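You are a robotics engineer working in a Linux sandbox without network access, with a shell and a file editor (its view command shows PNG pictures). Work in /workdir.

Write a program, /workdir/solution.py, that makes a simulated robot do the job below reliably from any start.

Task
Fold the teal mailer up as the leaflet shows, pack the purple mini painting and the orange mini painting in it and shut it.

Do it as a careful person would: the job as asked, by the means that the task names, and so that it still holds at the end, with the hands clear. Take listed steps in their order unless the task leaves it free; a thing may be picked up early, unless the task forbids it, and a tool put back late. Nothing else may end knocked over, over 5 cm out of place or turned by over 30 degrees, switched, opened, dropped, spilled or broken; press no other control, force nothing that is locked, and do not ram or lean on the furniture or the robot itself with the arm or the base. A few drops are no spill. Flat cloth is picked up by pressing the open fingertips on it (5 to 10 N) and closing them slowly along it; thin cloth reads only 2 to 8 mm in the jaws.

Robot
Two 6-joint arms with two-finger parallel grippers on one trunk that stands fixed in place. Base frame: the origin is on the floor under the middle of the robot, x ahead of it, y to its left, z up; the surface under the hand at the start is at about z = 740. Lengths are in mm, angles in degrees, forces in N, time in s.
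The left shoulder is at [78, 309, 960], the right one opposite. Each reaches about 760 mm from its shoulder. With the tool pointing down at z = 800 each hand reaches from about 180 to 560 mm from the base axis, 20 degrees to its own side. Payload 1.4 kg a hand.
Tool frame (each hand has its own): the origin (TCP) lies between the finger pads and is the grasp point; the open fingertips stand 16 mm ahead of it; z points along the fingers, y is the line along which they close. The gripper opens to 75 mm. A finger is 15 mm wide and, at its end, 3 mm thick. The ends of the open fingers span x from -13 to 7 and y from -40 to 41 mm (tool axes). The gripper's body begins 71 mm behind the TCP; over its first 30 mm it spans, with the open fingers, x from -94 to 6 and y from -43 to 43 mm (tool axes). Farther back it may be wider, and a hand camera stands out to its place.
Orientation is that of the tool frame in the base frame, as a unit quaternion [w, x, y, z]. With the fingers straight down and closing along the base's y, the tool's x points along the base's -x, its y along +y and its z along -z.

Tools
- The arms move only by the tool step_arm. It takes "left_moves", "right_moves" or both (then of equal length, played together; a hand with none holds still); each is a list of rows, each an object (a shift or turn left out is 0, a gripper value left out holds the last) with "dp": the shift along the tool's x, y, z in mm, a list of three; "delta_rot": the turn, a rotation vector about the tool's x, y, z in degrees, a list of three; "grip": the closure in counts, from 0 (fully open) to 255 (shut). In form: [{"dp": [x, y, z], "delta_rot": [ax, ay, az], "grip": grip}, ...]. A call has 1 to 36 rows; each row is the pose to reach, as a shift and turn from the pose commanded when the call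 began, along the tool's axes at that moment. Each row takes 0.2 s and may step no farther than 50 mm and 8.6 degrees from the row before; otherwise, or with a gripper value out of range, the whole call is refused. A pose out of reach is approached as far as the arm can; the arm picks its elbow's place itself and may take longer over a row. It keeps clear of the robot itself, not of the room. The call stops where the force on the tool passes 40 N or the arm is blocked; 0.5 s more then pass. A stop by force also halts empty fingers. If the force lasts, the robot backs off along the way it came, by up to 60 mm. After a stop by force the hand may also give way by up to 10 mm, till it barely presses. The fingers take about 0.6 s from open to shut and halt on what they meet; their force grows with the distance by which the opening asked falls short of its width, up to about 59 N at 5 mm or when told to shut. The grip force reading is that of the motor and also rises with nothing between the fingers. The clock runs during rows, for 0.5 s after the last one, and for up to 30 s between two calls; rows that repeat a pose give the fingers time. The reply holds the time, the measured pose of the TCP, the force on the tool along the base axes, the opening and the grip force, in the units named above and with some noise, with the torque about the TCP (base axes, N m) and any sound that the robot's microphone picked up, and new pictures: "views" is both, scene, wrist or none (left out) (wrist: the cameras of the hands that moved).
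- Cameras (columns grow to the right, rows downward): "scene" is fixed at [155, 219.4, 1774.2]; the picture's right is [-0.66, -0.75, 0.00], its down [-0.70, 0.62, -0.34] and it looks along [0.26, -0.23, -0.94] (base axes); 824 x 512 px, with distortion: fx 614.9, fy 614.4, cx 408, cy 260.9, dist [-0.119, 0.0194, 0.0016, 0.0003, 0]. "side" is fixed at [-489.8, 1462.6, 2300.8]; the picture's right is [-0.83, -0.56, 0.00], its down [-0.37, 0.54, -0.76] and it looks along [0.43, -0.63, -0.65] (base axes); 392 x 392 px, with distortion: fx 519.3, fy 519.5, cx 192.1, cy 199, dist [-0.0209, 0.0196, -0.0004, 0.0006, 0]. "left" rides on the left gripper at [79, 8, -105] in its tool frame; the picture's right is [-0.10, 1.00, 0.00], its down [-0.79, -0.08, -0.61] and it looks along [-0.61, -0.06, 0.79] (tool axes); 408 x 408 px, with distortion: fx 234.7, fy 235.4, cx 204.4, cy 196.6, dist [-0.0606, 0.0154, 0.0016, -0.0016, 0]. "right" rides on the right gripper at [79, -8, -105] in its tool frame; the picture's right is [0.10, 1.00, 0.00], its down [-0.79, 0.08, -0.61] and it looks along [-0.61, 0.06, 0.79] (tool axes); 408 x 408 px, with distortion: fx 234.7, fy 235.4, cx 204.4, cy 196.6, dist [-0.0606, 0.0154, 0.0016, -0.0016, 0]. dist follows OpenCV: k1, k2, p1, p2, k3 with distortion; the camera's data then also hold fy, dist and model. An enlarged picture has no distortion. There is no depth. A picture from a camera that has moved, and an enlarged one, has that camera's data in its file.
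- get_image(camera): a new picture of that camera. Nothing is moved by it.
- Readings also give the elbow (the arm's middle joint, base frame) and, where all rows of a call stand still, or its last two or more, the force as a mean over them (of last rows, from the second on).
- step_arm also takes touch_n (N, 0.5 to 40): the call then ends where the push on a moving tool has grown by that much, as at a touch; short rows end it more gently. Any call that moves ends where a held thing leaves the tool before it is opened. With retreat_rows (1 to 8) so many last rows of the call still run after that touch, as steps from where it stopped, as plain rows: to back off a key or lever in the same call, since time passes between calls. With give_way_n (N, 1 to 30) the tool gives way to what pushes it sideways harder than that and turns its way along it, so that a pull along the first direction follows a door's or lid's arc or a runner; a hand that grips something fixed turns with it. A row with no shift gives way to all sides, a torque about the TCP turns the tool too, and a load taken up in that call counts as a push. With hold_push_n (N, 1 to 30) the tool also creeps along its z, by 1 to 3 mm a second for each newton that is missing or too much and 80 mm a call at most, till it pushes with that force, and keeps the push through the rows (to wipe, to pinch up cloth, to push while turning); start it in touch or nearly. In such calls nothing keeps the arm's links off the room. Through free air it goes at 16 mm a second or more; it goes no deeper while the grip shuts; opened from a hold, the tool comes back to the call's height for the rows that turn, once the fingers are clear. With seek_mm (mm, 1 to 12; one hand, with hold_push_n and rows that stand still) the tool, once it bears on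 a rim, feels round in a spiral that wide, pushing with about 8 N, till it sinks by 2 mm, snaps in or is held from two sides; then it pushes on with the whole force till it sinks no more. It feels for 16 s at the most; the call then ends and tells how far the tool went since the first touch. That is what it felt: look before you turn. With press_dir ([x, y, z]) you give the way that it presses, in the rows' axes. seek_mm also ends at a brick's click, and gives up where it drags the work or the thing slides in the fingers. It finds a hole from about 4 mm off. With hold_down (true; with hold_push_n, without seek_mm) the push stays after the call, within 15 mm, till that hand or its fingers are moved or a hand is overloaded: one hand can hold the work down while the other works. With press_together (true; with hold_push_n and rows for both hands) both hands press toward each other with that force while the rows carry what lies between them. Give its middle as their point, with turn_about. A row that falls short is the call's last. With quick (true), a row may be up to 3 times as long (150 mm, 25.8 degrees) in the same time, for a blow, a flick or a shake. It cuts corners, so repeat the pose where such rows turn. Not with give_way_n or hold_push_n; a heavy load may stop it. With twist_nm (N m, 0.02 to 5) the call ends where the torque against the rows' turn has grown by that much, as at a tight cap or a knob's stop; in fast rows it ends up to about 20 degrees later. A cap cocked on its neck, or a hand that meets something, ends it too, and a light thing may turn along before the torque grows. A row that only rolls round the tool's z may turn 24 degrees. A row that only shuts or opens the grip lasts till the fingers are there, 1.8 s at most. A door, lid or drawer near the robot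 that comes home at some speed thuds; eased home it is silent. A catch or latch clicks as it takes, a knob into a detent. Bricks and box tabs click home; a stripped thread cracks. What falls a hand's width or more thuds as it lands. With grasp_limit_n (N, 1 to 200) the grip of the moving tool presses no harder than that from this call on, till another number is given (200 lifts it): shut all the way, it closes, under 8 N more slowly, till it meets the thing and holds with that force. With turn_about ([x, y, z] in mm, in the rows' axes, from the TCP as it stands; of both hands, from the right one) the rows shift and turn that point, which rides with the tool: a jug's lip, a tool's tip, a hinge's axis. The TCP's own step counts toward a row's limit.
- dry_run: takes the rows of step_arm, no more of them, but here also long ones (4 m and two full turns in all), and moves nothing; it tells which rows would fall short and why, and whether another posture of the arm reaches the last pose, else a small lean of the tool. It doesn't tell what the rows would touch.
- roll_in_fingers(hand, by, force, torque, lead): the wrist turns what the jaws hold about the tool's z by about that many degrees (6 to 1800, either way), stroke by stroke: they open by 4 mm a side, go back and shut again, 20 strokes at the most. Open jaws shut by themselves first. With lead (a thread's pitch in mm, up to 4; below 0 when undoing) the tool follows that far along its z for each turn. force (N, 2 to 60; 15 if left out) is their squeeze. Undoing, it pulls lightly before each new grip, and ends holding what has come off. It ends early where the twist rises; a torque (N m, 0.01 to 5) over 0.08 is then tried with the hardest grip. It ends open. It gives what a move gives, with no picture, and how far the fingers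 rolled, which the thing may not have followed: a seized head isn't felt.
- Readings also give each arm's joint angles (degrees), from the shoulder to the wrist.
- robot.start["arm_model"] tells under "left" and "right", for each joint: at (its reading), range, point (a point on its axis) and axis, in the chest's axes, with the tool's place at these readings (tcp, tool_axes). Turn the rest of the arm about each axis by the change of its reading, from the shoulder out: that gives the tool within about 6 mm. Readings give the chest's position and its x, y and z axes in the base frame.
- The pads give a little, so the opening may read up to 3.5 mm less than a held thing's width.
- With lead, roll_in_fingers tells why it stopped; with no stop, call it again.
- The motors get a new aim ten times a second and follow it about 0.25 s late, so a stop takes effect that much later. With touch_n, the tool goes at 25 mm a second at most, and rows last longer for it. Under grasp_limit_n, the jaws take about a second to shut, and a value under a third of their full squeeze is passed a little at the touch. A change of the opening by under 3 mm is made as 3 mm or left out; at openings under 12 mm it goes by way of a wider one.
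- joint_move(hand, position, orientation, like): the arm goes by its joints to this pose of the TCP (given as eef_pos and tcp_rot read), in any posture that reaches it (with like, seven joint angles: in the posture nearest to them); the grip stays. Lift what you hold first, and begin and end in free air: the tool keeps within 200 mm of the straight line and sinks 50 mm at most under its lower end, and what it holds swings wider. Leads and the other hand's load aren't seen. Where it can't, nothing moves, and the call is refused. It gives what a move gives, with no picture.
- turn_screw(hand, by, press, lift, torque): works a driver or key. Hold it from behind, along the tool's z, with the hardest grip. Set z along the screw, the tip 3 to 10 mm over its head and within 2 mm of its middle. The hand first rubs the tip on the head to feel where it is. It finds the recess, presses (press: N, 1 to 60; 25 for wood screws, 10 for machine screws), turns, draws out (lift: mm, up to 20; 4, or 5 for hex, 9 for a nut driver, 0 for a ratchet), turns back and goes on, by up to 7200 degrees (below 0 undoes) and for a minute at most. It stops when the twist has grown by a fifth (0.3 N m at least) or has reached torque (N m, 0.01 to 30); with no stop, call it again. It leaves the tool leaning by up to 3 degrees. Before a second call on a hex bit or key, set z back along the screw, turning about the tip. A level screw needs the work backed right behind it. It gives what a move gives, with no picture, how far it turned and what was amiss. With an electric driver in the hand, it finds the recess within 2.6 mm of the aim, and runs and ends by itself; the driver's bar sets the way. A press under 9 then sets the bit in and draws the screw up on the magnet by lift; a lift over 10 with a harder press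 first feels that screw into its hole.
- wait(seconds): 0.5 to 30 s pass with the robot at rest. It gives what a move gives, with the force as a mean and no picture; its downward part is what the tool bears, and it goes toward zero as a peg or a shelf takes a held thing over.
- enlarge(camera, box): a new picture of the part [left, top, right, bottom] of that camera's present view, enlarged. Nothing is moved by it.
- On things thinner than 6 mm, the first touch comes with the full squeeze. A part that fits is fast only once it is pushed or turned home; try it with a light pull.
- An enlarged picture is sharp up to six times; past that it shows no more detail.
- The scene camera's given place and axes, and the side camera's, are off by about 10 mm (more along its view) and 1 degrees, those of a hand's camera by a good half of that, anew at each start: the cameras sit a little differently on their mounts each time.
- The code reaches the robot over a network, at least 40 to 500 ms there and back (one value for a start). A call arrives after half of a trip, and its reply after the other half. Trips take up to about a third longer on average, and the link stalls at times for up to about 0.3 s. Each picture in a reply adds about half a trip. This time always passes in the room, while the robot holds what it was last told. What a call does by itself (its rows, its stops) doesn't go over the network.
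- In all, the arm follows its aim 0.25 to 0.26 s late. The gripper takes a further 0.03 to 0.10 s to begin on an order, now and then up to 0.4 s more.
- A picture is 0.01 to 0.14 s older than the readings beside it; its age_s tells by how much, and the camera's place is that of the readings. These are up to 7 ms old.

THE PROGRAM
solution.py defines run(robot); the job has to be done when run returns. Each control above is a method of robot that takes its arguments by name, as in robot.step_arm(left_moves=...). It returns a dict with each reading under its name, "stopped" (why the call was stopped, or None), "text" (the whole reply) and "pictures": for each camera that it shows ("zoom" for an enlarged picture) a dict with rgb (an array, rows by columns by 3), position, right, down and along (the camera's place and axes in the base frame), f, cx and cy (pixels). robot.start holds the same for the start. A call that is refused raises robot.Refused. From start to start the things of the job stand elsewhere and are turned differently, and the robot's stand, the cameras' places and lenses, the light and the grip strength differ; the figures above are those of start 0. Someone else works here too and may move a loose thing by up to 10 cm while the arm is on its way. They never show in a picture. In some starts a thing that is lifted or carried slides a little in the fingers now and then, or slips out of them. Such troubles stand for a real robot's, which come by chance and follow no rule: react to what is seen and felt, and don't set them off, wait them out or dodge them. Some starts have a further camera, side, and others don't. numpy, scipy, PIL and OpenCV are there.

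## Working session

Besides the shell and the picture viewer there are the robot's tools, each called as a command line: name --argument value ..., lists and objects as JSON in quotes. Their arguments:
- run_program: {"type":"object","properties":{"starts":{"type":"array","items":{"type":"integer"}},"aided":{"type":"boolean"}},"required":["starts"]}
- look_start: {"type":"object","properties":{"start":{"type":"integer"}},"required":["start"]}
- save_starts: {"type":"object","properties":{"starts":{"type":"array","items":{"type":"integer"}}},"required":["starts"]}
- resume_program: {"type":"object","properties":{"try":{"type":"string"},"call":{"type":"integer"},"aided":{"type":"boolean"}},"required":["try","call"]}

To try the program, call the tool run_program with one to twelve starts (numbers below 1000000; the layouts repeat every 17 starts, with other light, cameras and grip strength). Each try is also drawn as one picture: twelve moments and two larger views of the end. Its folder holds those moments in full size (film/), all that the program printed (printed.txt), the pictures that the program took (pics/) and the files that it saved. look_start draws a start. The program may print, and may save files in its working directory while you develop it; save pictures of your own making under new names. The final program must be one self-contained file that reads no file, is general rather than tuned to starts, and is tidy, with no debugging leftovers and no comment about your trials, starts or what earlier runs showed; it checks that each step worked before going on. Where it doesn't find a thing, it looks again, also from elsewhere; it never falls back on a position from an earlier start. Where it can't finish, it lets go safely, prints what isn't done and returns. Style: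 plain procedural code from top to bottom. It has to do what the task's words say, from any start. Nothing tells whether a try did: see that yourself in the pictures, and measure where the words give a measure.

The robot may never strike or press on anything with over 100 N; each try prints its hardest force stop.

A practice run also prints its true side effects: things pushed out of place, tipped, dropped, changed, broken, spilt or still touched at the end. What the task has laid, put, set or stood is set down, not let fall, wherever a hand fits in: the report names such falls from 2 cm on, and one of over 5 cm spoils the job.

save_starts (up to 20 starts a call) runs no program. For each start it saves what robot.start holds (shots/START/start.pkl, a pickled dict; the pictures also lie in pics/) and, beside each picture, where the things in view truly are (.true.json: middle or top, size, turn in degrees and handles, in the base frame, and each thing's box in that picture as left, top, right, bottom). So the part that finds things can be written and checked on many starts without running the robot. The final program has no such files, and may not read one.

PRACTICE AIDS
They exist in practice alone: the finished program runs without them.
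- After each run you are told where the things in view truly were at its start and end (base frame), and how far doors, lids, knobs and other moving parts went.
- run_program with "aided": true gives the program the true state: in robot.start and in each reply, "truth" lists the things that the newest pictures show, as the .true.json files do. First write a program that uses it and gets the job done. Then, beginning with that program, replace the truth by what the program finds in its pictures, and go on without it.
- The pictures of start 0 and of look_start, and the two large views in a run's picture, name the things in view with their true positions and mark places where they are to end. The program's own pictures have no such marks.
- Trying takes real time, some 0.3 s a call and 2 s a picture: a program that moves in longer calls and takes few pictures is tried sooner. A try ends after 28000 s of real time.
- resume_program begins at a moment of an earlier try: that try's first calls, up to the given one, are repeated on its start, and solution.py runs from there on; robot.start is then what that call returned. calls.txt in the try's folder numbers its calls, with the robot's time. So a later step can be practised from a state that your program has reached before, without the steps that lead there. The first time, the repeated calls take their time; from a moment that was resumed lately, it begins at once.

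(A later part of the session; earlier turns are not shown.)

run_program --starts '[17,18,20,23,27,31,32,33]' --aided true

```text
start 17: the program ran to its end; ended at 1406 s after 802 calls; force stops 1, the hardest at 40 N; side effects: none; picture: runs/078_start17/film.png
truly, at the start (base frame, mm): teal mailer middle [412.0, 61.0, 741.0], turned -79.0 degrees; purple mini painting middle [297.0, -256.0, 749.0], turned 51.0 degrees; teal mailer inside top [416.0, 62.0, 743.0], turned -79.0 degrees; orange mini painting middle [457.0, -275.0, 749.0], turned -26.0 degrees; teal mailer front wall middle [326.0, 44.0, 741.0], turned to 0.0 degrees (shut 90.0, open 0.0); teal mailer left front ear middle [306.0, 152.0, 741.0], turned to -0.0 degrees (shut 90.0, open 0.0); teal mailer left outer wall middle [389.0, 179.0, 741.0], turned to -0.0 degrees (shut 90.0, open 0.0); teal mailer right front ear middle [348.0, -64.0, 741.0], turned to -0.0 degrees (shut 90.0, open 0.0); teal mailer left wall top middle [382.0, 213.0, 741.0], turned to 0.0 degrees (shut 90.0, open 0.0); teal mailer back wall middle [498.0, 78.0, 741.0], turned to -0.0 degrees (shut 90.0, open 0.0); teal mailer right outer wall middle [435.0, -57.0, 741.0], turned to -0.0 degrees (shut 90.0, open 0.0); teal mailer left inner wall middle [375.0, 247.0, 741.0], turned to 0.0 degrees (shut 90.0, open 0.0); teal mailer left back ear middle [476.0, 186.0, 741.0], turned to 0.0 degrees (shut 90.0, open 0.0); teal mailer right wall top middle [442.0, -91.0, 741.0], turned to 0.0 degrees (shut 90.0, open 0.0); teal mailer right back ear middle [518.0, -30.0, 741.0], turned to 0.0 degrees (shut 90.0, open 0.0); teal mailer right inner wall middle [448.0, -125.0, 741.0], turned to 0.0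 degrees (shut 90.0, open 0.0)
truly, at the end (base frame, mm): teal mailer middle [362.0, 20.0, 741.0], turned -91.0 degrees; purple mini painting middle [358.0, 8.0, 752.0], turned 89.0 degrees; teal mailer inside top [366.0, 20.0, 743.0], turned -91.0 degrees; orange mini painting middle [360.0, 8.0, 770.0], turned 89.0 degrees; teal mailer right wall top middle [361.0, -65.0, 805.0], turned to 85.8 degrees (shut 90.0, open 0.0); teal mailer right front ear middle [329.0, -65.0, 772.0], turned to 89.5 degrees (shut 90.0, open 0.0); teal mailer right outer wall middle [361.0, -69.0, 773.0], turned to 89.6 degrees (shut 90.0, open 0.0); teal mailer right inner wall middle [361.0, -62.0, 774.0], turned to 93.5 degrees (shut 90.0, open 0.0); teal mailer right lid wing middle [362.0, -55.0, 779.0], turned to 94.9 degrees (shut 90.0, open 0.0); teal mailer left wall top middle [364.0, 105.0, 805.0], turned to 81.0 degrees (shut 90.0, open 0.0); teal mailer right back ear middle [392.0, -66.0, 771.0], turned to 89.5 degrees (shut 90.0, open 0.0); teal mailer left front ear middle [332.0, 105.0, 772.0], turned to 89.5 degrees (shut 90.0, open 0.0); teal mailer left outer wall middle [364.0, 108.0, 773.0], turned to 89.6 degrees (shut 90.0, open 0.0); teal mailer left inner wall middle [364.0, 101.0, 775.0], turned to 98.3 degrees (shut 90.0, open 0.0); teal mailer left lid wing middle [365.0, 96.0, 779.0], turned to 93.0 degrees (shut 90.0, open 0.0); teal mailer left back ear middle [395.0, 104.0, 771.0], turned to 89.5 degrees (shut 90.0, open 0.0)
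truly, parts that move: teal mailer front wall turns from 90 (shut) to 0 (open) degrees: 0 at the start, 0 to 138.2 on the way, 89.3 at the end; teal mailer left front ear turns from 90 (shut) to 0 (open) degrees: -0 at the start, -6.8 to 164.7 on the way, 89.5 at the end; teal mailer left outer wall turns from 90 (shut) to 0 (open) degrees: -0 at the start, -0.1 to 90.5 on the way, 89.6 at the end; teal mailer right front ear turns from 90 (shut) to 0 (open) degrees: -0 at the start, -6.8 to 157.1 on the way, 89.5 at the end; teal mailer left wall top turns from 90 (shut) to 0 (open) degrees: 0 at the start, 0 to 98.9 on the way, 81 at the end; teal mailer back wall turns from 90 (shut) to 0 (open) degrees: -0 at the start, -0.3 to 103.9 on the way, 91.2 at the end; teal mailer right outer wall turns from 90 (shut) to 0 (open) degrees: -0 at the start, -5.7 to 91.3 on the way, 89.6 at the end; teal mailer left inner wall turns from 90 (shut) to 0 (open) degrees: 0 at the start, 0 to 112.9 on the way, 98.3 at the end
trying again, as a move was cut short: stopped in row 18 (right hand): the force on the tool passed its limit at 40 N (the readings are from after the stop); the commanded pose is now the measured one
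the mailer is folded, packed and shut

start 18: the program ran to its end; ended at 1716 s after 788 calls; force stops 0; side effects: none; picture: runs/078_start18/film.png
truly, at the start (base frame, mm): teal mailer middle [335.0, 201.0, 741.0], turned -132.0 degrees; purple mini painting middle [255.0, -224.0, 749.0], turned 115.0 degrees; teal mailer inside top [338.0, 198.0, 743.0], turned -132.0 degrees; orange mini painting middle [385.0, -144.0, 749.0], turned 16.0 degrees; teal mailer left outer wall middle [416.0, 289.0, 741.0], turned to -0.0 degrees (shut 90.0, open 0.0); teal mailer left front ear middle [345.0, 340.0, 741.0], turned to -0.0 degrees (shut 90.0, open 0.0); teal mailer front wall middle [270.0, 260.0, 741.0], turned to 0.0 degrees (shut 90.0, open 0.0); teal mailer left wall top middle [439.0, 315.0, 741.0], turned to 0.0 degrees (shut 90.0, open 0.0); teal mailer left back ear middle [473.0, 223.0, 741.0], turned to 0.0 degrees (shut 90.0, open 0.0); teal mailer back wall middle [400.0, 141.0, 741.0], turned to -0.0 degrees (shut 90.0, open 0.0); teal mailer left inner wall middle [462.0, 340.0, 741.0], turned to 0.0 degrees (shut 90.0, open 0.0); teal mailer right outer wall middle [254.0, 112.0, 741.0], turned to -0.0 degrees (shut 90.0, open 0.0); teal mailer right front ear middle [197.0, 178.0, 741.0], turned to -0.0 degrees (shut 90.0, open 0.0); teal mailer right lid wing middle [396.0, 9.0, 741.0], turned to 0.0 degrees (shut 90.0, open 0.0); teal mailer left lid wing middle [531.0, 157.0, 741.0], turned to 0.0 degrees (shut 90.0, open 0.0); teal mailer right back ear middle [325.0, 61.0, 741.0], turned to 0.0 degrees (shut 90.0, open 0.0)
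truly, at the end (base frame, mm): teal mailer middle [359.0, 7.0, 741.0], turned -89.0 degrees; purple mini painting middle [355.0, -9.0, 752.0], turned -89.0 degrees; teal mailer inside top [363.0, 7.0, 743.0], turned -89.0 degrees; orange mini painting middle [358.0, -8.0, 770.0], turned 90.0 degrees; teal mailer right wall top middle [361.0, -78.0, 805.0], turned to 86.4 degrees (shut 90.0, open 0.0); teal mailer right outer wall middle [361.0, -81.0, 773.0], turned to 89.6 degrees (shut 90.0, open 0.0); teal mailer right inner wall middle [361.0, -74.0, 774.0], turned to 92.9 degrees (shut 90.0, open 0.0); teal mailer right lid wing middle [362.0, -67.0, 779.0], turned to 95.8 degrees (shut 90.0, open 0.0); teal mailer right back ear middle [392.0, -78.0, 771.0], turned to 89.5 degrees (shut 90.0, open 0.0); teal mailer left wall top middle [358.0, 92.0, 805.0], turned to 82.3 degrees (shut 90.0, open 0.0); teal mailer left front ear middle [327.0, 92.0, 772.0], turned to 89.5 degrees (shut 90.0, open 0.0); teal mailer left outer wall middle [358.0, 96.0, 773.0], turned to 89.6 degrees (shut 90.0, open 0.0); teal mailer lid middle [360.0, 7.0, 802.0], turned to 91.5 degrees (shut 90.0, open 0.0); teal mailer left inner wall middle [358.0, 89.0, 774.0], turned to 97.0 degrees (shut 90.0, open 0.0); teal mailer left lid wing middle [360.0, 85.0, 779.0], turned to 89.1 degrees (shut 90.0, open 0.0); teal mailer front wall middle [303.0, 6.0, 773.0], turned to 89.5 degrees (shut 90.0, open 0.0)
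truly, parts that move: teal mailer left outer wall turns from 90 (shut) to 0 (open) degrees: -0 at the start, -0.1 to 90.5 on the way, 89.6 at the end; teal mailer left front ear turns from 90 (shut) to 0 (open) degrees: -0 at the start, -8.1 to 164.8 on the way, 89.5 at the end; teal mailer front wall turns from 90 (shut) to 0 (open) degrees: 0 at the start, 0 to 138.8 on the way, 89.5 at the end; teal mailer left wall top turns from 90 (shut) to 0 (open) degrees: 0 at the start, 0 to 99.2 on the way, 82.3 at the end; teal mailer left back ear turns from 90 (shut) to 0 (open) degrees: 0 at the start, -5.4 to 156.2 on the way, 89.5 at the end; teal mailer back wall turns from 90 (shut) to 0 (open) degrees: -0 at the start, -0.6 to 124.5 on the way, 91.2 at the end; teal mailer left inner wall turns from 90 (shut) to 0 (open) degrees: 0 at the start, 0 to 109.3 on the way, 97 at the end; teal mailer right outer wall turns from 90 (shut) to 0 (open) degrees: -0 at the start, -7 to 91.8 on the way, 89.6 at the end
the mailer is folded, packed and shut

start 20: the program ran to its end; ended at 197 s after 149 calls; force stops 0; side effects: none; picture: runs/078_start20/film.png
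truly, at the start (base frame, mm): teal mailer middle [306.0, 155.0, 741.0], turned -166.0 degrees; purple mini painting middle [208.0, -163.0, 749.0], turned -17.0 degrees; teal mailer inside top [307.0, 152.0, 743.0], turned -166.0 degrees; orange mini painting middle [463.0, -170.0, 749.0], turned 66.0 degrees; teal mailer tuck flap middle [370.0, -94.0, 741.0], turned to -0.0 degrees (shut 90.0, open 0.0); teal mailer right lid wing middle [252.0, -39.0, 741.0], turned to 0.0 degrees (shut 90.0, open 0.0); teal mailer lid middle [349.0, -14.0, 741.0], turned to -0.0 degrees (shut 90.0, open 0.0); teal mailer front wall middle [284.0, 240.0, 741.0], turned to 0.0 degrees (shut 90.0, open 0.0); teal mailer back wall middle [328.0, 70.0, 741.0], turned to -0.0 degrees (shut 90.0, open 0.0); teal mailer right outer wall middle [190.0, 126.0, 741.0], turned to -0.0 degrees (shut 90.0, open 0.0); teal mailer left outer wall middle [422.0, 185.0, 741.0], turned to -0.0 degrees (shut 90.0, open 0.0); teal mailer right back ear middle [221.0, 44.0, 741.0], turned to 0.0 degrees (shut 90.0, open 0.0); teal mailer left lid wing middle [447.0, 11.0, 741.0], turned to 0.0 degrees (shut 90.0, open 0.0); teal mailer right front ear middle [178.0, 212.0, 741.0], turned to -0.0 degrees (shut 90.0, open 0.0); teal mailer left front ear middle [391.0, 267.0, 741.0], turned to -0.0 degrees (shut 90.0, open 0.0); teal mailer left back ear middle [434.0, 99.0, 741.0], turned to 0.0 degrees (shut 90.0, open 0.0)
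truly, at the end (base frame, mm): teal mailer middle [306.0, 155.0, 741.0], turned -166.0 degrees; purple mini painting middle [208.0, -163.0, 749.0], turned -17.0 degrees; teal mailer inside top [307.0, 152.0, 743.0], turned -166.0 degrees; orange mini painting middle [463.0, -170.0, 749.0], turned 66.0 degrees; teal mailer front wall middle [284.0, 240.0, 741.0], turned to 0.0 degrees (shut 90.0, open 0.0); teal mailer left front ear middle [391.0, 267.0, 741.0], turned to -0.0 degrees (shut 90.0, open 0.0); teal mailer right front ear middle [178.0, 212.0, 741.0], turned to -0.0 degrees (shut 90.0, open 0.0); teal mailer left outer wall middle [422.0, 185.0, 741.0], turned to -0.0 degrees (shut 90.0, open 0.0); teal mailer tuck flap middle [370.0, -94.0, 741.0], turned to -0.0 degrees (shut 90.0, open 0.0); teal mailer left wall top middle [456.0, 194.0, 741.0], turned to 0.0 degrees (shut 90.0, open 0.0); teal mailer left inner wall middle [489.0, 202.0, 741.0], turned to 0.0 degrees (shut 90.0, open 0.0); teal mailer right outer wall middle [190.0, 126.0, 741.0], turned to -0.0 degrees (shut 90.0, open 0.0); teal mailer right lid wing middle [252.0, -39.0, 741.0], turned to 0.0 degrees (shut 90.0, open 0.0); teal mailer back wall middle [328.0, 70.0, 741.0], turned to -0.0 degrees (shut 90.0, open 0.0); teal mailer right wall top middle [156.0, 117.0, 741.0], turned to -0.0 degrees (shut 90.0, open 0.0); teal mailer left back ear middle [434.0, 99.0, 741.0], turned to 0.0 degrees (shut 90.0, open 0.0)
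truly, parts that move: teal mailer tuck flap turns from 90 (shut) to 0 (open) degrees: -0 at the start, -0 to -0 on the way, -0 at the end; teal mailer right lid wing turns from 90 (shut) to 0 (open) degrees: 0 at the start, 0 to 0 on the way, 0 at the end; teal mailer lid turns from 90 (shut) to 0 (open) degrees: -0 at the start, -0 to -0 on the way, -0 at the end; teal mailer front wall turns from 90 (shut) to 0 (open) degrees: 0 at the start, 0 to 0 on the way, 0 at the end; teal mailer back wall turns from 90 (shut) to 0 (open) degrees: -0 at the start, -0 to -0 on the way, -0 at the end; teal mailer right outer wall turns from 90 (shut) to 0 (open) degrees: -0 at the start, -0 to -0 on the way, -0 at the end; teal mailer left outer wall turns from 90 (shut) to 0 (open) degrees: -0 at the start, -0 to -0 on the way, -0 at the end; teal mailer right back ear turns from 90 (shut) to 0 (open) degrees: 0 at the start, 0 to 0 on the way, 0 at the end
trying again, as the purple painting could not be gripped
trying again, as the purple painting could not be gripped
stopped, as the purple painting could not be gripped

start 23: the program ran to its end; ended at 1604 s after 884 calls; force stops 1, the hardest at 40 N; side effects: none; picture: runs/078_start23/film.png
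truly, at the start (base frame, mm): teal mailer middle [454.0, 139.0, 741.0], turned 49.0 degrees; purple mini painting middle [551.0, -137.0, 749.0], turned 64.0 degrees; teal mailer inside top [451.0, 141.0, 743.0], turned 49.0 degrees; orange mini painting middle [407.0, -123.0, 749.0], turned 76.0 degrees; teal mailer back wall middle [388.0, 197.0, 741.0], turned to -0.0 degrees (shut 90.0, open 0.0); teal mailer left back ear middle [317.0, 113.0, 741.0], turned to 0.0 degrees (shut 90.0, open 0.0); teal mailer lid middle [323.0, 253.0, 741.0], turned to -0.0 degrees (shut 90.0, open 0.0); teal mailer left lid wing middle [257.0, 178.0, 741.0], turned to 0.0 degrees (shut 90.0, open 0.0); teal mailer left outer wall middle [375.0, 48.0, 741.0], turned to -0.0 degrees (shut 90.0, open 0.0); teal mailer right back ear middle [461.0, 279.0, 741.0], turned to 0.0 degrees (shut 90.0, open 0.0); teal mailer left wall top middle [352.0, 22.0, 741.0], turned to 0.0 degrees (shut 90.0, open 0.0); teal mailer right lid wing middle [388.0, 329.0, 741.0], turned to 0.0 degrees (shut 90.0, open 0.0); teal mailer left inner wall middle [330.0, -4.0, 741.0], turned to 0.0 degrees (shut 90.0, open 0.0); teal mailer tuck flap middle [260.0, 308.0, 741.0], turned to -0.0 degrees (shut 90.0, open 0.0); teal mailer right outer wall middle [533.0, 229.0, 741.0], turned to -0.0 degrees (shut 90.0, open 0.0); teal mailer front wall middle [520.0, 81.0, 741.0], turned to 0.0 degrees (shut 90.0, open 0.0)
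truly, at the end (base frame, mm): teal mailer middle [381.0, 19.0, 741.0], turned -89.0 degrees; purple mini painting middle [376.0, 7.0, 752.0], turned 91.0 degrees; teal mailer inside top [385.0, 19.0, 743.0], turned -89.0 degrees; orange mini painting middle [373.0, 5.0, 770.0], turned 91.0 degrees; teal mailer right wall top middle [381.0, -67.0, 805.0], turned to 86.4 degrees (shut 90.0, open 0.0); teal mailer right front ear middle [350.0, -67.0, 772.0], turned to 89.5 degrees (shut 90.0, open 0.0); teal mailer right outer wall middle [381.0, -70.0, 773.0], turned to 89.6 degrees (shut 90.0, open 0.0); teal mailer right inner wall middle [381.0, -63.0, 774.0], turned to 92.9 degrees (shut 90.0, open 0.0); teal mailer right lid wing middle [382.0, -55.0, 779.0], turned to 97.6 degrees (shut 90.0, open 0.0); teal mailer left wall top middle [380.0, 104.0, 805.0], turned to 80.9 degrees (shut 90.0, open 0.0); teal mailer right back ear middle [412.0, -66.0, 771.0], turned to 89.5 degrees (shut 90.0, open 0.0); teal mailer left front ear middle [348.0, 103.0, 772.0], turned to 89.5 degrees (shut 90.0, open 0.0); teal mailer left outer wall middle [380.0, 107.0, 773.0], turned to 89.6 degrees (shut 90.0, open 0.0); teal mailer left inner wall middle [380.0, 100.0, 775.0], turned to 98.4 degrees (shut 90.0, open 0.0); teal mailer left lid wing middle [381.0, 96.0, 779.0], turned to 89.1 degrees (shut 90.0, open 0.0); teal mailer left back ear middle [411.0, 104.0, 771.0], turned to 89.5 degrees (shut 90.0, open 0.0)
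truly, parts that move: teal mailer back wall turns from 90 (shut) to 0 (open) degrees: -0 at the start, -0.2 to 131 on the way, 91.1 at the end; teal mailer left back ear turns from 90 (shut) to 0 (open) degrees: 0 at the start, -3.5 to 160.1 on the way, 89.5 at the end; teal mailer lid turns from 90 (shut) to 0 (open) degrees: -0 at the start, -4 to 91.4 on the way, 91.4 at the end; teal mailer left lid wing turns from 90 (shut) to 0 (open) degrees: 0 at the start, 0 to 151.6 on the way, 89.1 at the end; teal mailer left outer wall turns from 90 (shut) to 0 (open) degrees: -0 at the start, -2.3 to 90.5 on the way, 89.6 at the end; teal mailer right back ear turns from 90 (shut) to 0 (open) degrees: 0 at the start, -3 to 153.1 on the way, 89.5 at the end; teal mailer left wall top turns from 90 (shut) to 0 (open) degrees: 0 at the start, -7.9 to 98.9 on the way, 80.9 at the end; teal mailer right lid wing turns from 90 (shut) to 0 (open) degrees: 0 at the start, -5.2 to 167.5 on the way, 97.6 at the end
trying again, as a move was cut short: stopped in row 9 (right hand): the force on the tool passed its limit at 40 N (the readings are from after the stop); the commanded pose is now the measured one
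the mailer is folded, packed and shut

start 27: the program ran to its end; ended at 220 s after 156 calls; force stops 0; side effects: none; picture: runs/078_start27/film.png
truly, at the start (base frame, mm): teal mailer middle [380.0, -3.0, 741.0], turned -65.0 degrees; purple mini painting middle [250.0, -315.0, 749.0], turned -98.0 degrees; teal mailer inside top [384.0, -1.0, 743.0], turned -65.0 degrees; orange mini painting middle [203.0, -148.0, 749.0], turned -61.0 degrees; teal mailer left front ear middle [255.0, 59.0, 741.0], turned to -0.0 degrees (shut 90.0, open 0.0); teal mailer left outer wall middle [329.0, 106.0, 741.0], turned to -0.0 degrees (shut 90.0, open 0.0); teal mailer left wall top middle [314.0, 137.0, 741.0], turned to 0.0 degrees (shut 90.0, open 0.0); teal mailer left inner wall middle [299.0, 168.0, 741.0], turned to 0.0 degrees (shut 90.0, open 0.0); teal mailer front wall middle [301.0, -40.0, 741.0], turned to 0.0 degrees (shut 90.0, open 0.0); teal mailer left back ear middle [411.0, 134.0, 741.0], turned to 0.0 degrees (shut 90.0, open 0.0); teal mailer back wall middle [460.0, 35.0, 741.0], turned to -0.0 degrees (shut 90.0, open 0.0); teal mailer right front ear middle [349.0, -139.0, 741.0], turned to -0.0 degrees (shut 90.0, open 0.0); teal mailer right inner wall middle [461.0, -174.0, 741.0], turned to 0.0 degrees (shut 90.0, open 0.0); teal mailer right outer wall middle [431.0, -111.0, 741.0], turned to -0.0 degrees (shut 90.0, open 0.0); teal mailer right wall top middle [446.0, -143.0, 741.0], turned to 0.0 degrees (shut 90.0, open 0.0); teal mailer left lid wing middle [495.0, 163.0, 741.0], turned to 0.0 degrees (shut 90.0, open 0.0)
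truly, at the end (base frame, mm): teal mailer middle [380.0, -3.0, 741.0], turned -65.0 degrees; purple mini painting middle [272.0, -339.0, 749.0], turned 178.0 degrees; teal mailer inside top [384.0, -1.0, 743.0], turned -65.0 degrees; orange mini painting middle [228.0, -199.0, 749.0], turned -62.0 degrees; teal mailer right front ear middle [349.0, -139.0, 741.0], turned to -0.0 degrees (shut 90.0, open 0.0); teal mailer left inner wall middle [299.0, 168.0, 741.0], turned to 0.0 degrees (shut 90.0, open 0.0); teal mailer left wall top middle [314.0, 137.0, 741.0], turned to 0.0 degrees (shut 90.0, open 0.0); teal mailer right inner wall middle [461.0, -174.0, 741.0], turned to 0.0 degrees (shut 90.0, open 0.0); teal mailer right wall top middle [446.0, -143.0, 741.0], turned to 0.0 degrees (shut 90.0, open 0.0); teal mailer left back ear middle [411.0, 134.0, 741.0], turned to 0.0 degrees (shut 90.0, open 0.0); teal mailer left outer wall middle [329.0, 106.0, 741.0], turned to -0.0 degrees (shut 90.0, open 0.0); teal mailer right outer wall middle [431.0, -111.0, 741.0], turned to -0.0 degrees (shut 90.0, open 0.0); teal mailer front wall middle [301.0, -40.0, 741.0], turned to 0.0 degrees (shut 90.0, open 0.0); teal mailer left lid wing middle [495.0, 163.0, 741.0], turned to 0.0 degrees (shut 90.0, open 0.0); teal mailer left front ear middle [255.0, 59.0, 741.0], turned to -0.0 degrees (shut 90.0, open 0.0); teal mailer right back ear middle [505.0, -65.0, 741.0], turned to 0.0 degrees (shut 90.0, open 0.0)
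truly, parts that move: teal mailer left front ear turns from 90 (shut) to 0 (open) degrees: -0 at the start, -0 to -0 on the way, -0 at the end; teal mailer left outer wall turns from 90 (shut) to 0 (open) degrees: -0 at the start, -0 to -0 on the way, -0 at the end; teal mailer left wall top turns from 90 (shut) to 0 (open) degrees: 0 at the start, 0 to 0 on the way, 0 at the end; teal mailer left inner wall turns from 90 (shut) to 0 (open) degrees: 0 at the start, 0 to 0 on the way, 0 at the end; teal mailer front wall turns from 90 (shut) to 0 (open) degrees: 0 at the start, 0 to 0 on the way, 0 at the end; teal mailer left back ear turns from 90 (shut) to 0 (open) degrees: 0 at the start, 0 to 0 on the way, 0 at the end; teal mailer back wall turns from 90 (shut) to 0 (open) degrees: -0 at the start, -0 to -0 on the way, -0 at the end; teal mailer right front ear turns from 90 (shut) to 0 (open) degrees: -0 at the start, -0 to -0 on the way, -0 at the end
trying again, as the right arm can't reach a waypoint
trying again, as the right arm can't reach a waypoint
stopped, as the right arm can't reach a waypoint

start 31: the program ran to its end; ended at 1445 s after 824 calls; force stops 0; side effects: none; picture: runs/078_start31/film.png
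truly, at the start (base frame, mm): teal mailer middle [352.0, 299.0, 741.0], turned -97.0 degrees; purple mini painting middle [445.0, -45.0, 749.0], turned -46.0 degrees; teal mailer inside top [356.0, 299.0, 743.0], turned -97.0 degrees; orange mini painting middle [274.0, -7.0, 749.0], turned 51.0 degrees; teal mailer left outer wall middle [366.0, 418.0, 741.0], turned to -0.0 degrees (shut 90.0, open 0.0); teal mailer left wall top middle [370.0, 453.0, 741.0], turned to 0.0 degrees (shut 90.0, open 0.0); teal mailer left front ear middle [279.0, 418.0, 741.0], turned to -0.0 degrees (shut 90.0, open 0.0); teal mailer left inner wall middle [374.0, 487.0, 741.0], turned to 0.0 degrees (shut 90.0, open 0.0); teal mailer left back ear middle [451.0, 398.0, 741.0], turned to 0.0 degrees (shut 90.0, open 0.0); teal mailer front wall middle [265.0, 309.0, 741.0], turned to 0.0 degrees (shut 90.0, open 0.0); teal mailer back wall middle [440.0, 289.0, 741.0], turned to -0.0 degrees (shut 90.0, open 0.0); teal mailer left lid wing middle [537.0, 379.0, 741.0], turned to 0.0 degrees (shut 90.0, open 0.0); teal mailer lid middle [526.0, 279.0, 741.0], turned to -0.0 degrees (shut 90.0, open 0.0); teal mailer right front ear middle [254.0, 200.0, 741.0], turned to -0.0 degrees (shut 90.0, open 0.0); teal mailer right outer wall middle [338.0, 180.0, 741.0], turned to -0.0 degrees (shut 90.0, open 0.0); teal mailer right back ear middle [426.0, 180.0, 741.0], turned to 0.0 degrees (shut 90.0, open 0.0)
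truly, at the end (base frame, mm): teal mailer middle [365.0, 9.0, 741.0], turned -91.0 degrees; teal mailer inside top [369.0, 9.0, 743.0], turned -91.0 degrees; orange mini painting middle [358.0, -9.0, 770.0], turned 91.0 degrees; teal mailer right wall top middle [363.0, -76.0, 805.0], turned to 83.5 degrees (shut 90.0, open 0.0); teal mailer right front ear middle [332.0, -76.0, 772.0], turned to 89.5 degrees (shut 90.0, open 0.0); teal mailer right outer wall middle [363.0, -79.0, 773.0], turned to 89.6 degrees (shut 90.0, open 0.0); teal mailer right inner wall middle [364.0, -72.0, 774.0], turned to 95.8 degrees (shut 90.0, open 0.0); teal mailer right lid wing middle [365.0, -66.0, 779.0], turned to 95.4 degrees (shut 90.0, open 0.0); teal mailer right back ear middle [394.0, -76.0, 771.0], turned to 89.5 degrees (shut 90.0, open 0.0); teal mailer left wall top middle [366.0, 94.0, 805.0], turned to 81.1 degrees (shut 90.0, open 0.0); teal mailer left front ear middle [334.0, 95.0, 772.0], turned to 89.5 degrees (shut 90.0, open 0.0); teal mailer left outer wall middle [366.0, 98.0, 773.0], turned to 89.6 degrees (shut 90.0, open 0.0); teal mailer left inner wall middle [366.0, 91.0, 775.0], turned to 98.2 degrees (shut 90.0, open 0.0); teal mailer left lid wing middle [367.0, 86.0, 779.0], turned to 91.0 degrees (shut 90.0, open 0.0); teal mailer left back ear middle [397.0, 94.0, 771.0], turned to 89.5 degrees (shut 90.0, open 0.0); teal mailer lid middle [365.0, 9.0, 802.0], turned to 91.3 degrees (shut 90.0, open 0.0)
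truly, parts that move: teal mailer left outer wall turns from 90 (shut) to 0 (open) degrees: -0 at the start, -0.1 to 90.5 on the way, 89.6 at the end; teal mailer left wall top turns from 90 (shut) to 0 (open) degrees: 0 at the start, 0 to 99.3 on the way, 81.1 at the end; teal mailer left front ear turns from 90 (shut) to 0 (open) degrees: -0 at the start, -9.8 to 163.3 on the way, 89.5 at the end; teal mailer left inner wall turns from 90 (shut) to 0 (open) degrees: 0 at the start, 0 to 107.8 on the way, 98.2 at the end; teal mailer left back ear turns from 90 (shut) to 0 (open) degrees: 0 at the start, -4.8 to 155 on the way, 89.5 at the end; teal mailer front wall turns from 90 (shut) to 0 (open) degrees: 0 at the start, 0 to 139.6 on the way, 89.3 at the end; teal mailer back wall turns from 90 (shut) to 0 (open) degrees: -0 at the start, -0.2 to 131.6 on the way, 91.1 at the end; teal mailer left lid wing turns from 90 (shut) to 0 (open) degrees: 0 at the start, 0 to 156.9 on the way, 91 at the end
the mailer is folded, packed and shut

start 32: the program ran to its end; ended at 825 s after 397 calls; force stops 1, the hardest at 40 N; side effects: none; picture: runs/078_start32/film.png
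truly, at the start (base frame, mm): teal mailer middle [416.0, 43.0, 741.0], turned -92.0 degrees; purple mini painting middle [426.0, -284.0, 749.0], turned -79.0 degrees; teal mailer inside top [420.0, 43.0, 743.0], turned -92.0 degrees; orange mini painting middle [589.0, -198.0, 749.0], turned 7.0 degrees; teal mailer left front ear middle [334.0, 157.0, 741.0], turned to -0.0 degrees (shut 90.0, open 0.0); teal mailer front wall middle [328.0, 47.0, 741.0], turned to 0.0 degrees (shut 90.0, open 0.0); teal mailer right inner wall middle [408.0, -146.0, 741.0], turned to 0.0 degrees (shut 90.0, open 0.0); teal mailer left outer wall middle [421.0, 163.0, 741.0], turned to -0.0 degrees (shut 90.0, open 0.0); teal mailer left wall top middle [422.0, 198.0, 741.0], turned to 0.0 degrees (shut 90.0, open 0.0); teal mailer right wall top middle [409.0, -112.0, 741.0], turned to 0.0 degrees (shut 90.0, open 0.0); teal mailer left inner wall middle [424.0, 232.0, 741.0], turned to 0.0 degrees (shut 90.0, open 0.0); teal mailer right front ear middle [325.0, -63.0, 741.0], turned to -0.0 degrees (shut 90.0, open 0.0); teal mailer right outer wall middle [411.0, -77.0, 741.0], turned to -0.0 degrees (shut 90.0, open 0.0); teal mailer left back ear middle [507.0, 149.0, 741.0], turned to 0.0 degrees (shut 90.0, open 0.0); teal mailer back wall middle [504.0, 39.0, 741.0], turned to -0.0 degrees (shut 90.0, open 0.0); teal mailer right back ear middle [498.0, -70.0, 741.0], turned to 0.0 degrees (shut 90.0, open 0.0)
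truly, at the end (base frame, mm): teal mailer middle [423.0, 24.0, 741.0], turned -65.0 degrees; purple mini painting middle [332.0, -334.0, 749.0], turned 0.0 degrees; teal mailer inside top [427.0, 26.0, 743.0], turned -65.0 degrees; orange mini painting middle [521.0, -330.0, 749.0], turned 0.0 degrees; teal mailer left inner wall middle [343.0, 195.0, 742.0], turned to -0.0 degrees (shut 90.0, open 0.0); teal mailer right front ear middle [395.0, -111.0, 756.0], turned to 0.0 degrees (shut 90.0, open 0.0); teal mailer left wall top middle [357.0, 164.0, 742.0], turned to 0.0 degrees (shut 90.0, open 0.0); teal mailer left lid wing middle [512.0, 177.0, 819.0], turned to 0.0 degrees (shut 90.0, open 0.0); teal mailer left back ear middle [448.0, 157.0, 762.0], turned to 0.2 degrees (shut 90.0, open 0.0); teal mailer left outer wall middle [372.0, 133.0, 742.0], turned to 0.4 degrees (shut 90.0, open 0.0); teal mailer right inner wall middle [504.0, -147.0, 742.0], turned to -0.0 degrees (shut 90.0, open 0.0); teal mailer left front ear middle [302.0, 88.0, 756.0], turned to 0.3 degrees (shut 90.0, open 0.0); teal mailer right wall top middle [489.0, -116.0, 742.0], turned to 0.0 degrees (shut 90.0, open 0.0); teal mailer front wall middle [348.0, -12.0, 757.0], turned to 28.9 degrees (shut 90.0, open 0.0); teal mailer right outer wall middle [475.0, -84.0, 742.0], turned to 0.0 degrees (shut 90.0, open 0.0); teal mailer right back ear middle [535.0, -43.0, 769.0], turned to 23.7 degrees (shut 90.0, open 0.0)
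truly, parts that move: teal mailer left front ear turns from 90 (shut) to 0 (open) degrees: -0 at the start, -0 to 0.3 on the way, 0.3 at the end; teal mailer front wall turns from 90 (shut) to 0 (open) degrees: 0 at the start, 0 to 57.5 on the way, 28.9 at the end; teal mailer right inner wall turns from 90 (shut) to 0 (open) degrees: 0 at the start, 0 to 0 on the way, -0 at the end; teal mailer left outer wall turns from 90 (shut) to 0 (open) degrees: -0 at the start, -0 to 0.5 on the way, 0.4 at the end; teal mailer left wall top turns from 90 (shut) to 0 (open) degrees: 0 at the start, 0 to 0 on the way, 0 at the end; teal mailer right wall top turns from 90 (shut) to 0 (open) degrees: 0 at the start, 0 to 0.1 on the way, 0 at the end; teal mailer left inner wall turns from 90 (shut) to 0 (open) degrees: 0 at the start, 0 to 0 on the way, -0 at the end; teal mailer right front ear turns from 90 (shut) to 0 (open) degrees: -0 at the start, -0 to -0 on the way, 0 at the end
trying again, as a move was cut short: stopped in row 9 (right hand): the force on the tool passed its limit at 40 N (the readings are from after the stop); the commanded pose is now the measured one
trying again, as a move was cut short: stopped in row 1 (right hand): the arm was blocked (hand on something outside); the commanded pose is now the measured one
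stopped, as the right arm can't reach a waypoint

start 33: the program ran to its end; ended at 1494 s after 842 calls; force stops 0; side effects: none; picture: runs/078_start33/film.png
truly, at the start (base frame, mm): teal mailer middle [494.0, 83.0, 741.0], turned 12.0 degrees; purple mini painting middle [361.0, -220.0, 749.0], turned 56.0 degrees; teal mailer inside top [493.0, 86.0, 743.0], turned 12.0 degrees; orange mini painting middle [617.0, -93.0, 749.0], turned 36.0 degrees; teal mailer left back ear middle [368.0, 144.0, 741.0], turned to 0.0 degrees (shut 90.0, open 0.0); teal mailer left inner wall middle [309.0, 43.0, 741.0], turned to 0.0 degrees (shut 90.0, open 0.0); teal mailer left wall top middle [343.0, 50.0, 741.0], turned to 0.0 degrees (shut 90.0, open 0.0); teal mailer left outer wall middle [377.0, 57.0, 741.0], turned to -0.0 degrees (shut 90.0, open 0.0); teal mailer left lid wing middle [359.0, 232.0, 741.0], turned to 0.0 degrees (shut 90.0, open 0.0); teal mailer left front ear middle [405.0, -25.0, 741.0], turned to -0.0 degrees (shut 90.0, open 0.0); teal mailer back wall middle [476.0, 169.0, 741.0], turned to -0.0 degrees (shut 90.0, open 0.0); teal mailer lid middle [457.0, 253.0, 741.0], turned to -0.0 degrees (shut 90.0, open 0.0); teal mailer front wall middle [513.0, -3.0, 741.0], turned to 0.0 degrees (shut 90.0, open 0.0); teal mailer tuck flap middle [440.0, 334.0, 741.0], turned to -0.0 degrees (shut 90.0, open 0.0); teal mailer right back ear middle [583.0, 190.0, 741.0], turned to 0.0 degrees (shut 90.0, open 0.0); teal mailer right lid wing middle [555.0, 275.0, 741.0], turned to 0.0 degrees (shut 90.0, open 0.0)
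truly, at the end (base frame, mm): teal mailer middle [353.0, 17.0, 741.0], turned -86.0 degrees; purple mini painting middle [352.0, 2.0, 752.0], turned 92.0 degrees; teal mailer inside top [357.0, 17.0, 743.0], turned -86.0 degrees; orange mini painting middle [351.0, -1.0, 770.0], turned 93.0 degrees; teal mailer right wall top middle [359.0, -68.0, 805.0], turned to 86.0 degrees (shut 90.0, open 0.0); teal mailer right front ear middle [327.0, -70.0, 772.0], turned to 89.5 degrees (shut 90.0, open 0.0); teal mailer right outer wall middle [359.0, -71.0, 773.0], turned to 89.6 degrees (shut 90.0, open 0.0); teal mailer right inner wall middle [358.0, -64.0, 774.0], turned to 93.3 degrees (shut 90.0, open 0.0); teal mailer right lid wing middle [359.0, -57.0, 779.0], turned to 95.3 degrees (shut 90.0, open 0.0); teal mailer right back ear middle [389.0, -66.0, 771.0], turned to 89.5 degrees (shut 90.0, open 0.0); teal mailer left wall top middle [347.0, 102.0, 805.0], turned to 87.1 degrees (shut 90.0, open 0.0); teal mailer left front ear middle [315.0, 100.0, 772.0], turned to 89.5 degrees (shut 90.0, open 0.0); teal mailer left outer wall middle [346.0, 105.0, 773.0], turned to 89.6 degrees (shut 90.0, open 0.0); teal mailer left inner wall middle [347.0, 98.0, 774.0], turned to 92.2 degrees (shut 90.0, open 0.0); teal mailer left lid wing middle [348.0, 94.0, 779.0], turned to 89.4 degrees (shut 90.0, open 0.0); teal mailer lid middle [353.0, 17.0, 802.0], turned to 91.4 degrees (shut 90.0, open 0.0)
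truly, parts that move: teal mailer left back ear turns from 90 (shut) to 0 (open) degrees: 0 at the start, -6.4 to 162 on the way, 89.5 at the end; teal mailer left inner wall turns from 90 (shut) to 0 (open) degrees: 0 at the start, 0 to 104.7 on the way, 92.2 at the end; teal mailer left wall top turns from 90 (shut) to 0 (open) degrees: 0 at the start, -0.1 to 98.4 on the way, 87.1 at the end; teal mailer left outer wall turns from 90 (shut) to 0 (open) degrees: -0 at the start, -0.1 to 90.5 on the way, 89.6 at the end; teal mailer left lid wing turns from 90 (shut) to 0 (open) degrees: 0 at the start, 0 to 150.8 on the way, 89.4 at the end; teal mailer left front ear turns from 90 (shut) to 0 (open) degrees: -0 at the start, -5.7 to 162.8 on the way, 89.5 at the end; teal mailer back wall turns from 90 (shut) to 0 (open) degrees: -0 at the start, -0.8 to 131.8 on the way, 91 at the end; teal mailer lid turns from 90 (shut) to 0 (open) degrees: -0 at the start, -4.8 to 91.4 on the way, 91.4 at the end
the mailer is folded, packed and shut
```

```bash
cd /workdir/runs; for s in 17 23 32; do echo "#### $s"; grep -B4 -A3 "trying" 078_start$s/log.txt | sed 's/\[[0-9]*:F[^]]*\]/./g' | cut -c1-260; done; for s in 17 18 23 31 33; do echo "## $s"; grep "LACK\|FORCE\|>>" 078_start$s/log.txt | cut -c1-140 | head -12; done
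```

```text
#### 17
  see [357.3  23.4 -93. ] {'back': 0, 'right back ear': 0}
  T159 seen box [360.0, 23.0, 742.0] -93.0 0 
   t186 r [82.  82.2  2. ] e[ 0.4  0.1 -1. ] o52.7/9.8
  >> stopped in row 18 (right hand): the force on the tool passed its limit at 40 N (the readings are from after the stop); the commanded pose is now the measured on
trying again, as a move was cut short: stopped in row 18 (right hand): the force on the tool passed its limit at 40 N (the readings are from after the stop); the commanded pose is now the measured one
  see [357.6  26.3 -92.5] {'back': 0, 'right back ear': 3}
  T206 seen box [360.0, 26.0, 742.0] -92.0 0 
   t233 r [80.8 81.1  1.8] e[-1.4 -0.  -1.2] o52.7/7.9
#### 23
  T652 pinch box [418.0, 18.0, 741.0] -65.0 0 BW=42 FW=36 RBE=22
  see [406.6  18.6 -65.1] {'front': 16, 'back': 42, 'right back ear': 24}
  T662 seen box [418.0, 18.0, 742.0] -65.0 0 BW=42 FW=16 RBE=22
  >> stopped in row 9 (right hand): the force on the tool passed its limit at 40 N (the readings are from after the stop); the commanded pose is now the measured one
trying again, as a move was cut short: stopped in row 9 (right hand): the force on the tool passed its limit at 40 N (the readings are from after the stop); the commanded pose is now the measured one
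  see [407.3  18.8 -65.4] {'front': 15, 'back': 41, 'right back ear': 24}
  T709 seen box [419.0, 19.0, 741.0] -65.0 0 BW=41 FW=16 RBE=22
   t736 r [  53.4 -105.3    5.2] e[-3.6  1.   3.2] o74.6/0.1
#### 32
  T680 pinch box [417.0, 23.0, 741.0] -66.0 0 BW=42 FW=45 RBE=24
  see [407.9  21.8 -66.1] {'front': 23, 'back': 41, 'right back ear': 25}
  T690 seen box [417.0, 23.0, 741.0] -66.0 0 BW=42 FW=23 RBE=24
  >> stopped in row 9 (right hand): the force on the tool passed its limit at 40 N (the readings are from after the stop); the commanded pose is now the measured one
trying again, as a move was cut short: stopped in row 9 (right hand): the force on the tool passed its limit at 40 N (the readings are from after the stop); the commanded pose is now the measured one
  see [409.3  22.  -66.3] {'front': 23, 'back': 41, 'right back ear': 25}
  T741 seen box [418.0, 24.0, 741.0] -66.0 0 BW=42 FW=23 RBE=24
   t768 r [  48.6 -111.5    5.4] e[ -6.3 -15.8   1. ] o74.7/0.1
  T768 in box [419.0, 23.0, 741.0] -66.0 0 BW=42 FW=23 RBE=24
...........  >> stopped in row 1 (right hand): the arm was blocked (hand on something outside); the commanded pose is now the measured one
trying again, as a move was cut short: stopped in row 1 (right hand): the arm was blocked (hand on something outside); the commanded pose is now the measured one
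  see [414.6  22.1 -65.4] {'front': 29, 'back': 41, 'right back ear': 25}
  T807 seen box [423.0, 24.0, 741.0] -65.0 0 BW=42 FW=29 RBE=24
stopped, as the right arm can't reach a waypoint
## 17
  >> stopped in row 18 (right hand): the force on the tool passed its limit at 40 N (the readings are from after the stop); the commanded po
  >> heard: click, click
  >> heard: click, click
## 18
  >> stopped in row 9 (right hand): the held thing left the tool; the commanded pose is now the measured one
  >> heard: click, click
  >> heard: click, click
## 23
  >> stopped in row 9 (right hand): the held thing left the tool; the commanded pose is now the measured one
  >> stopped in row 9 (right hand): the force on the tool passed its limit at 40 N (the readings are from after the stop); the commanded pos
  >> heard: click, click
  >> heard: click, click
## 31
  >> heard: click, click
  >> heard: click, click
## 33
  >> stopped in row 9 (right hand): the held thing left the tool; the commanded pose is now the measured one
  >> stopped in row 1 (right hand): the held thing left the tool; the commanded pose is now the measured one
  >> stopped in row 1 (right hand): the held thing left the tool; the commanded pose is now the measured one
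  >> heard: click, click
  >> heard: click, click
```

```bash
cd /workdir/runs/078_start32; ls film | head -20; awk '$2>688 && $2<790' calls.txt | cut -c1-150 | head -40; head -3 calls.txt | cut -c1-200; ls pics | tail -12
```

```text
00_0s.png
01_40s.png
02_71s.png
03_107s.png
04_139s.png
05_194s.png
06_242s.png
07_336s.png
08_430s.png
09_598s.png
10_704s.png
11_825s.png
329 688.1 s step_arm
330 689.9 s step_arm
331 690.3 s get_image
332 696.4 s step_arm
333 697.6 s step_arm
334 698.6 s step_arm
335 699.7 s step_arm
336 700.7 s step_arm
337 704.4 s step_arm
338 708.1 s step_arm
339 709.5 s step_arm
340 710.5 s step_arm
341 711.6 s step_arm
342 712.6 s step_arm
343 715.4 s step_arm
344 716.8 s step_arm
345 718.7 s step_arm
346 720.1 s step_arm
347 722.1 s step_arm
348 729.4 s step_arm
349 732.6 s step_arm
350 733.7 s joint_move
351 734.8 s joint_move
352 740.8 s step_arm
353 741.1 s get_image
354 747.3 s step_arm
355 748.5 s step_arm
356 749.6 s step_arm
357 750.6 s step_arm
358 751.6 s step_arm
359 755.4 s step_arm
360 759.1 s step_arm
361 760.5 s step_arm
362 761.5 s step_arm
363 762.5 s step_arm
364 763.6 s step_arm
365 766.2 s step_arm
366 767.7 s step_arm
367 768.0 s enlarge
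368 769.6 s step_arm
1 2.5 s step_arm
2 4.2 s step_arm
3 4.5 s get_image
357_right.json
357_right.png
372_zoom.json
372_zoom.png
377_right.json
377_right.png
400_right.json
400_right.png
415_zoom.json
415_zoom.png
438_right.json
438_right.png
```

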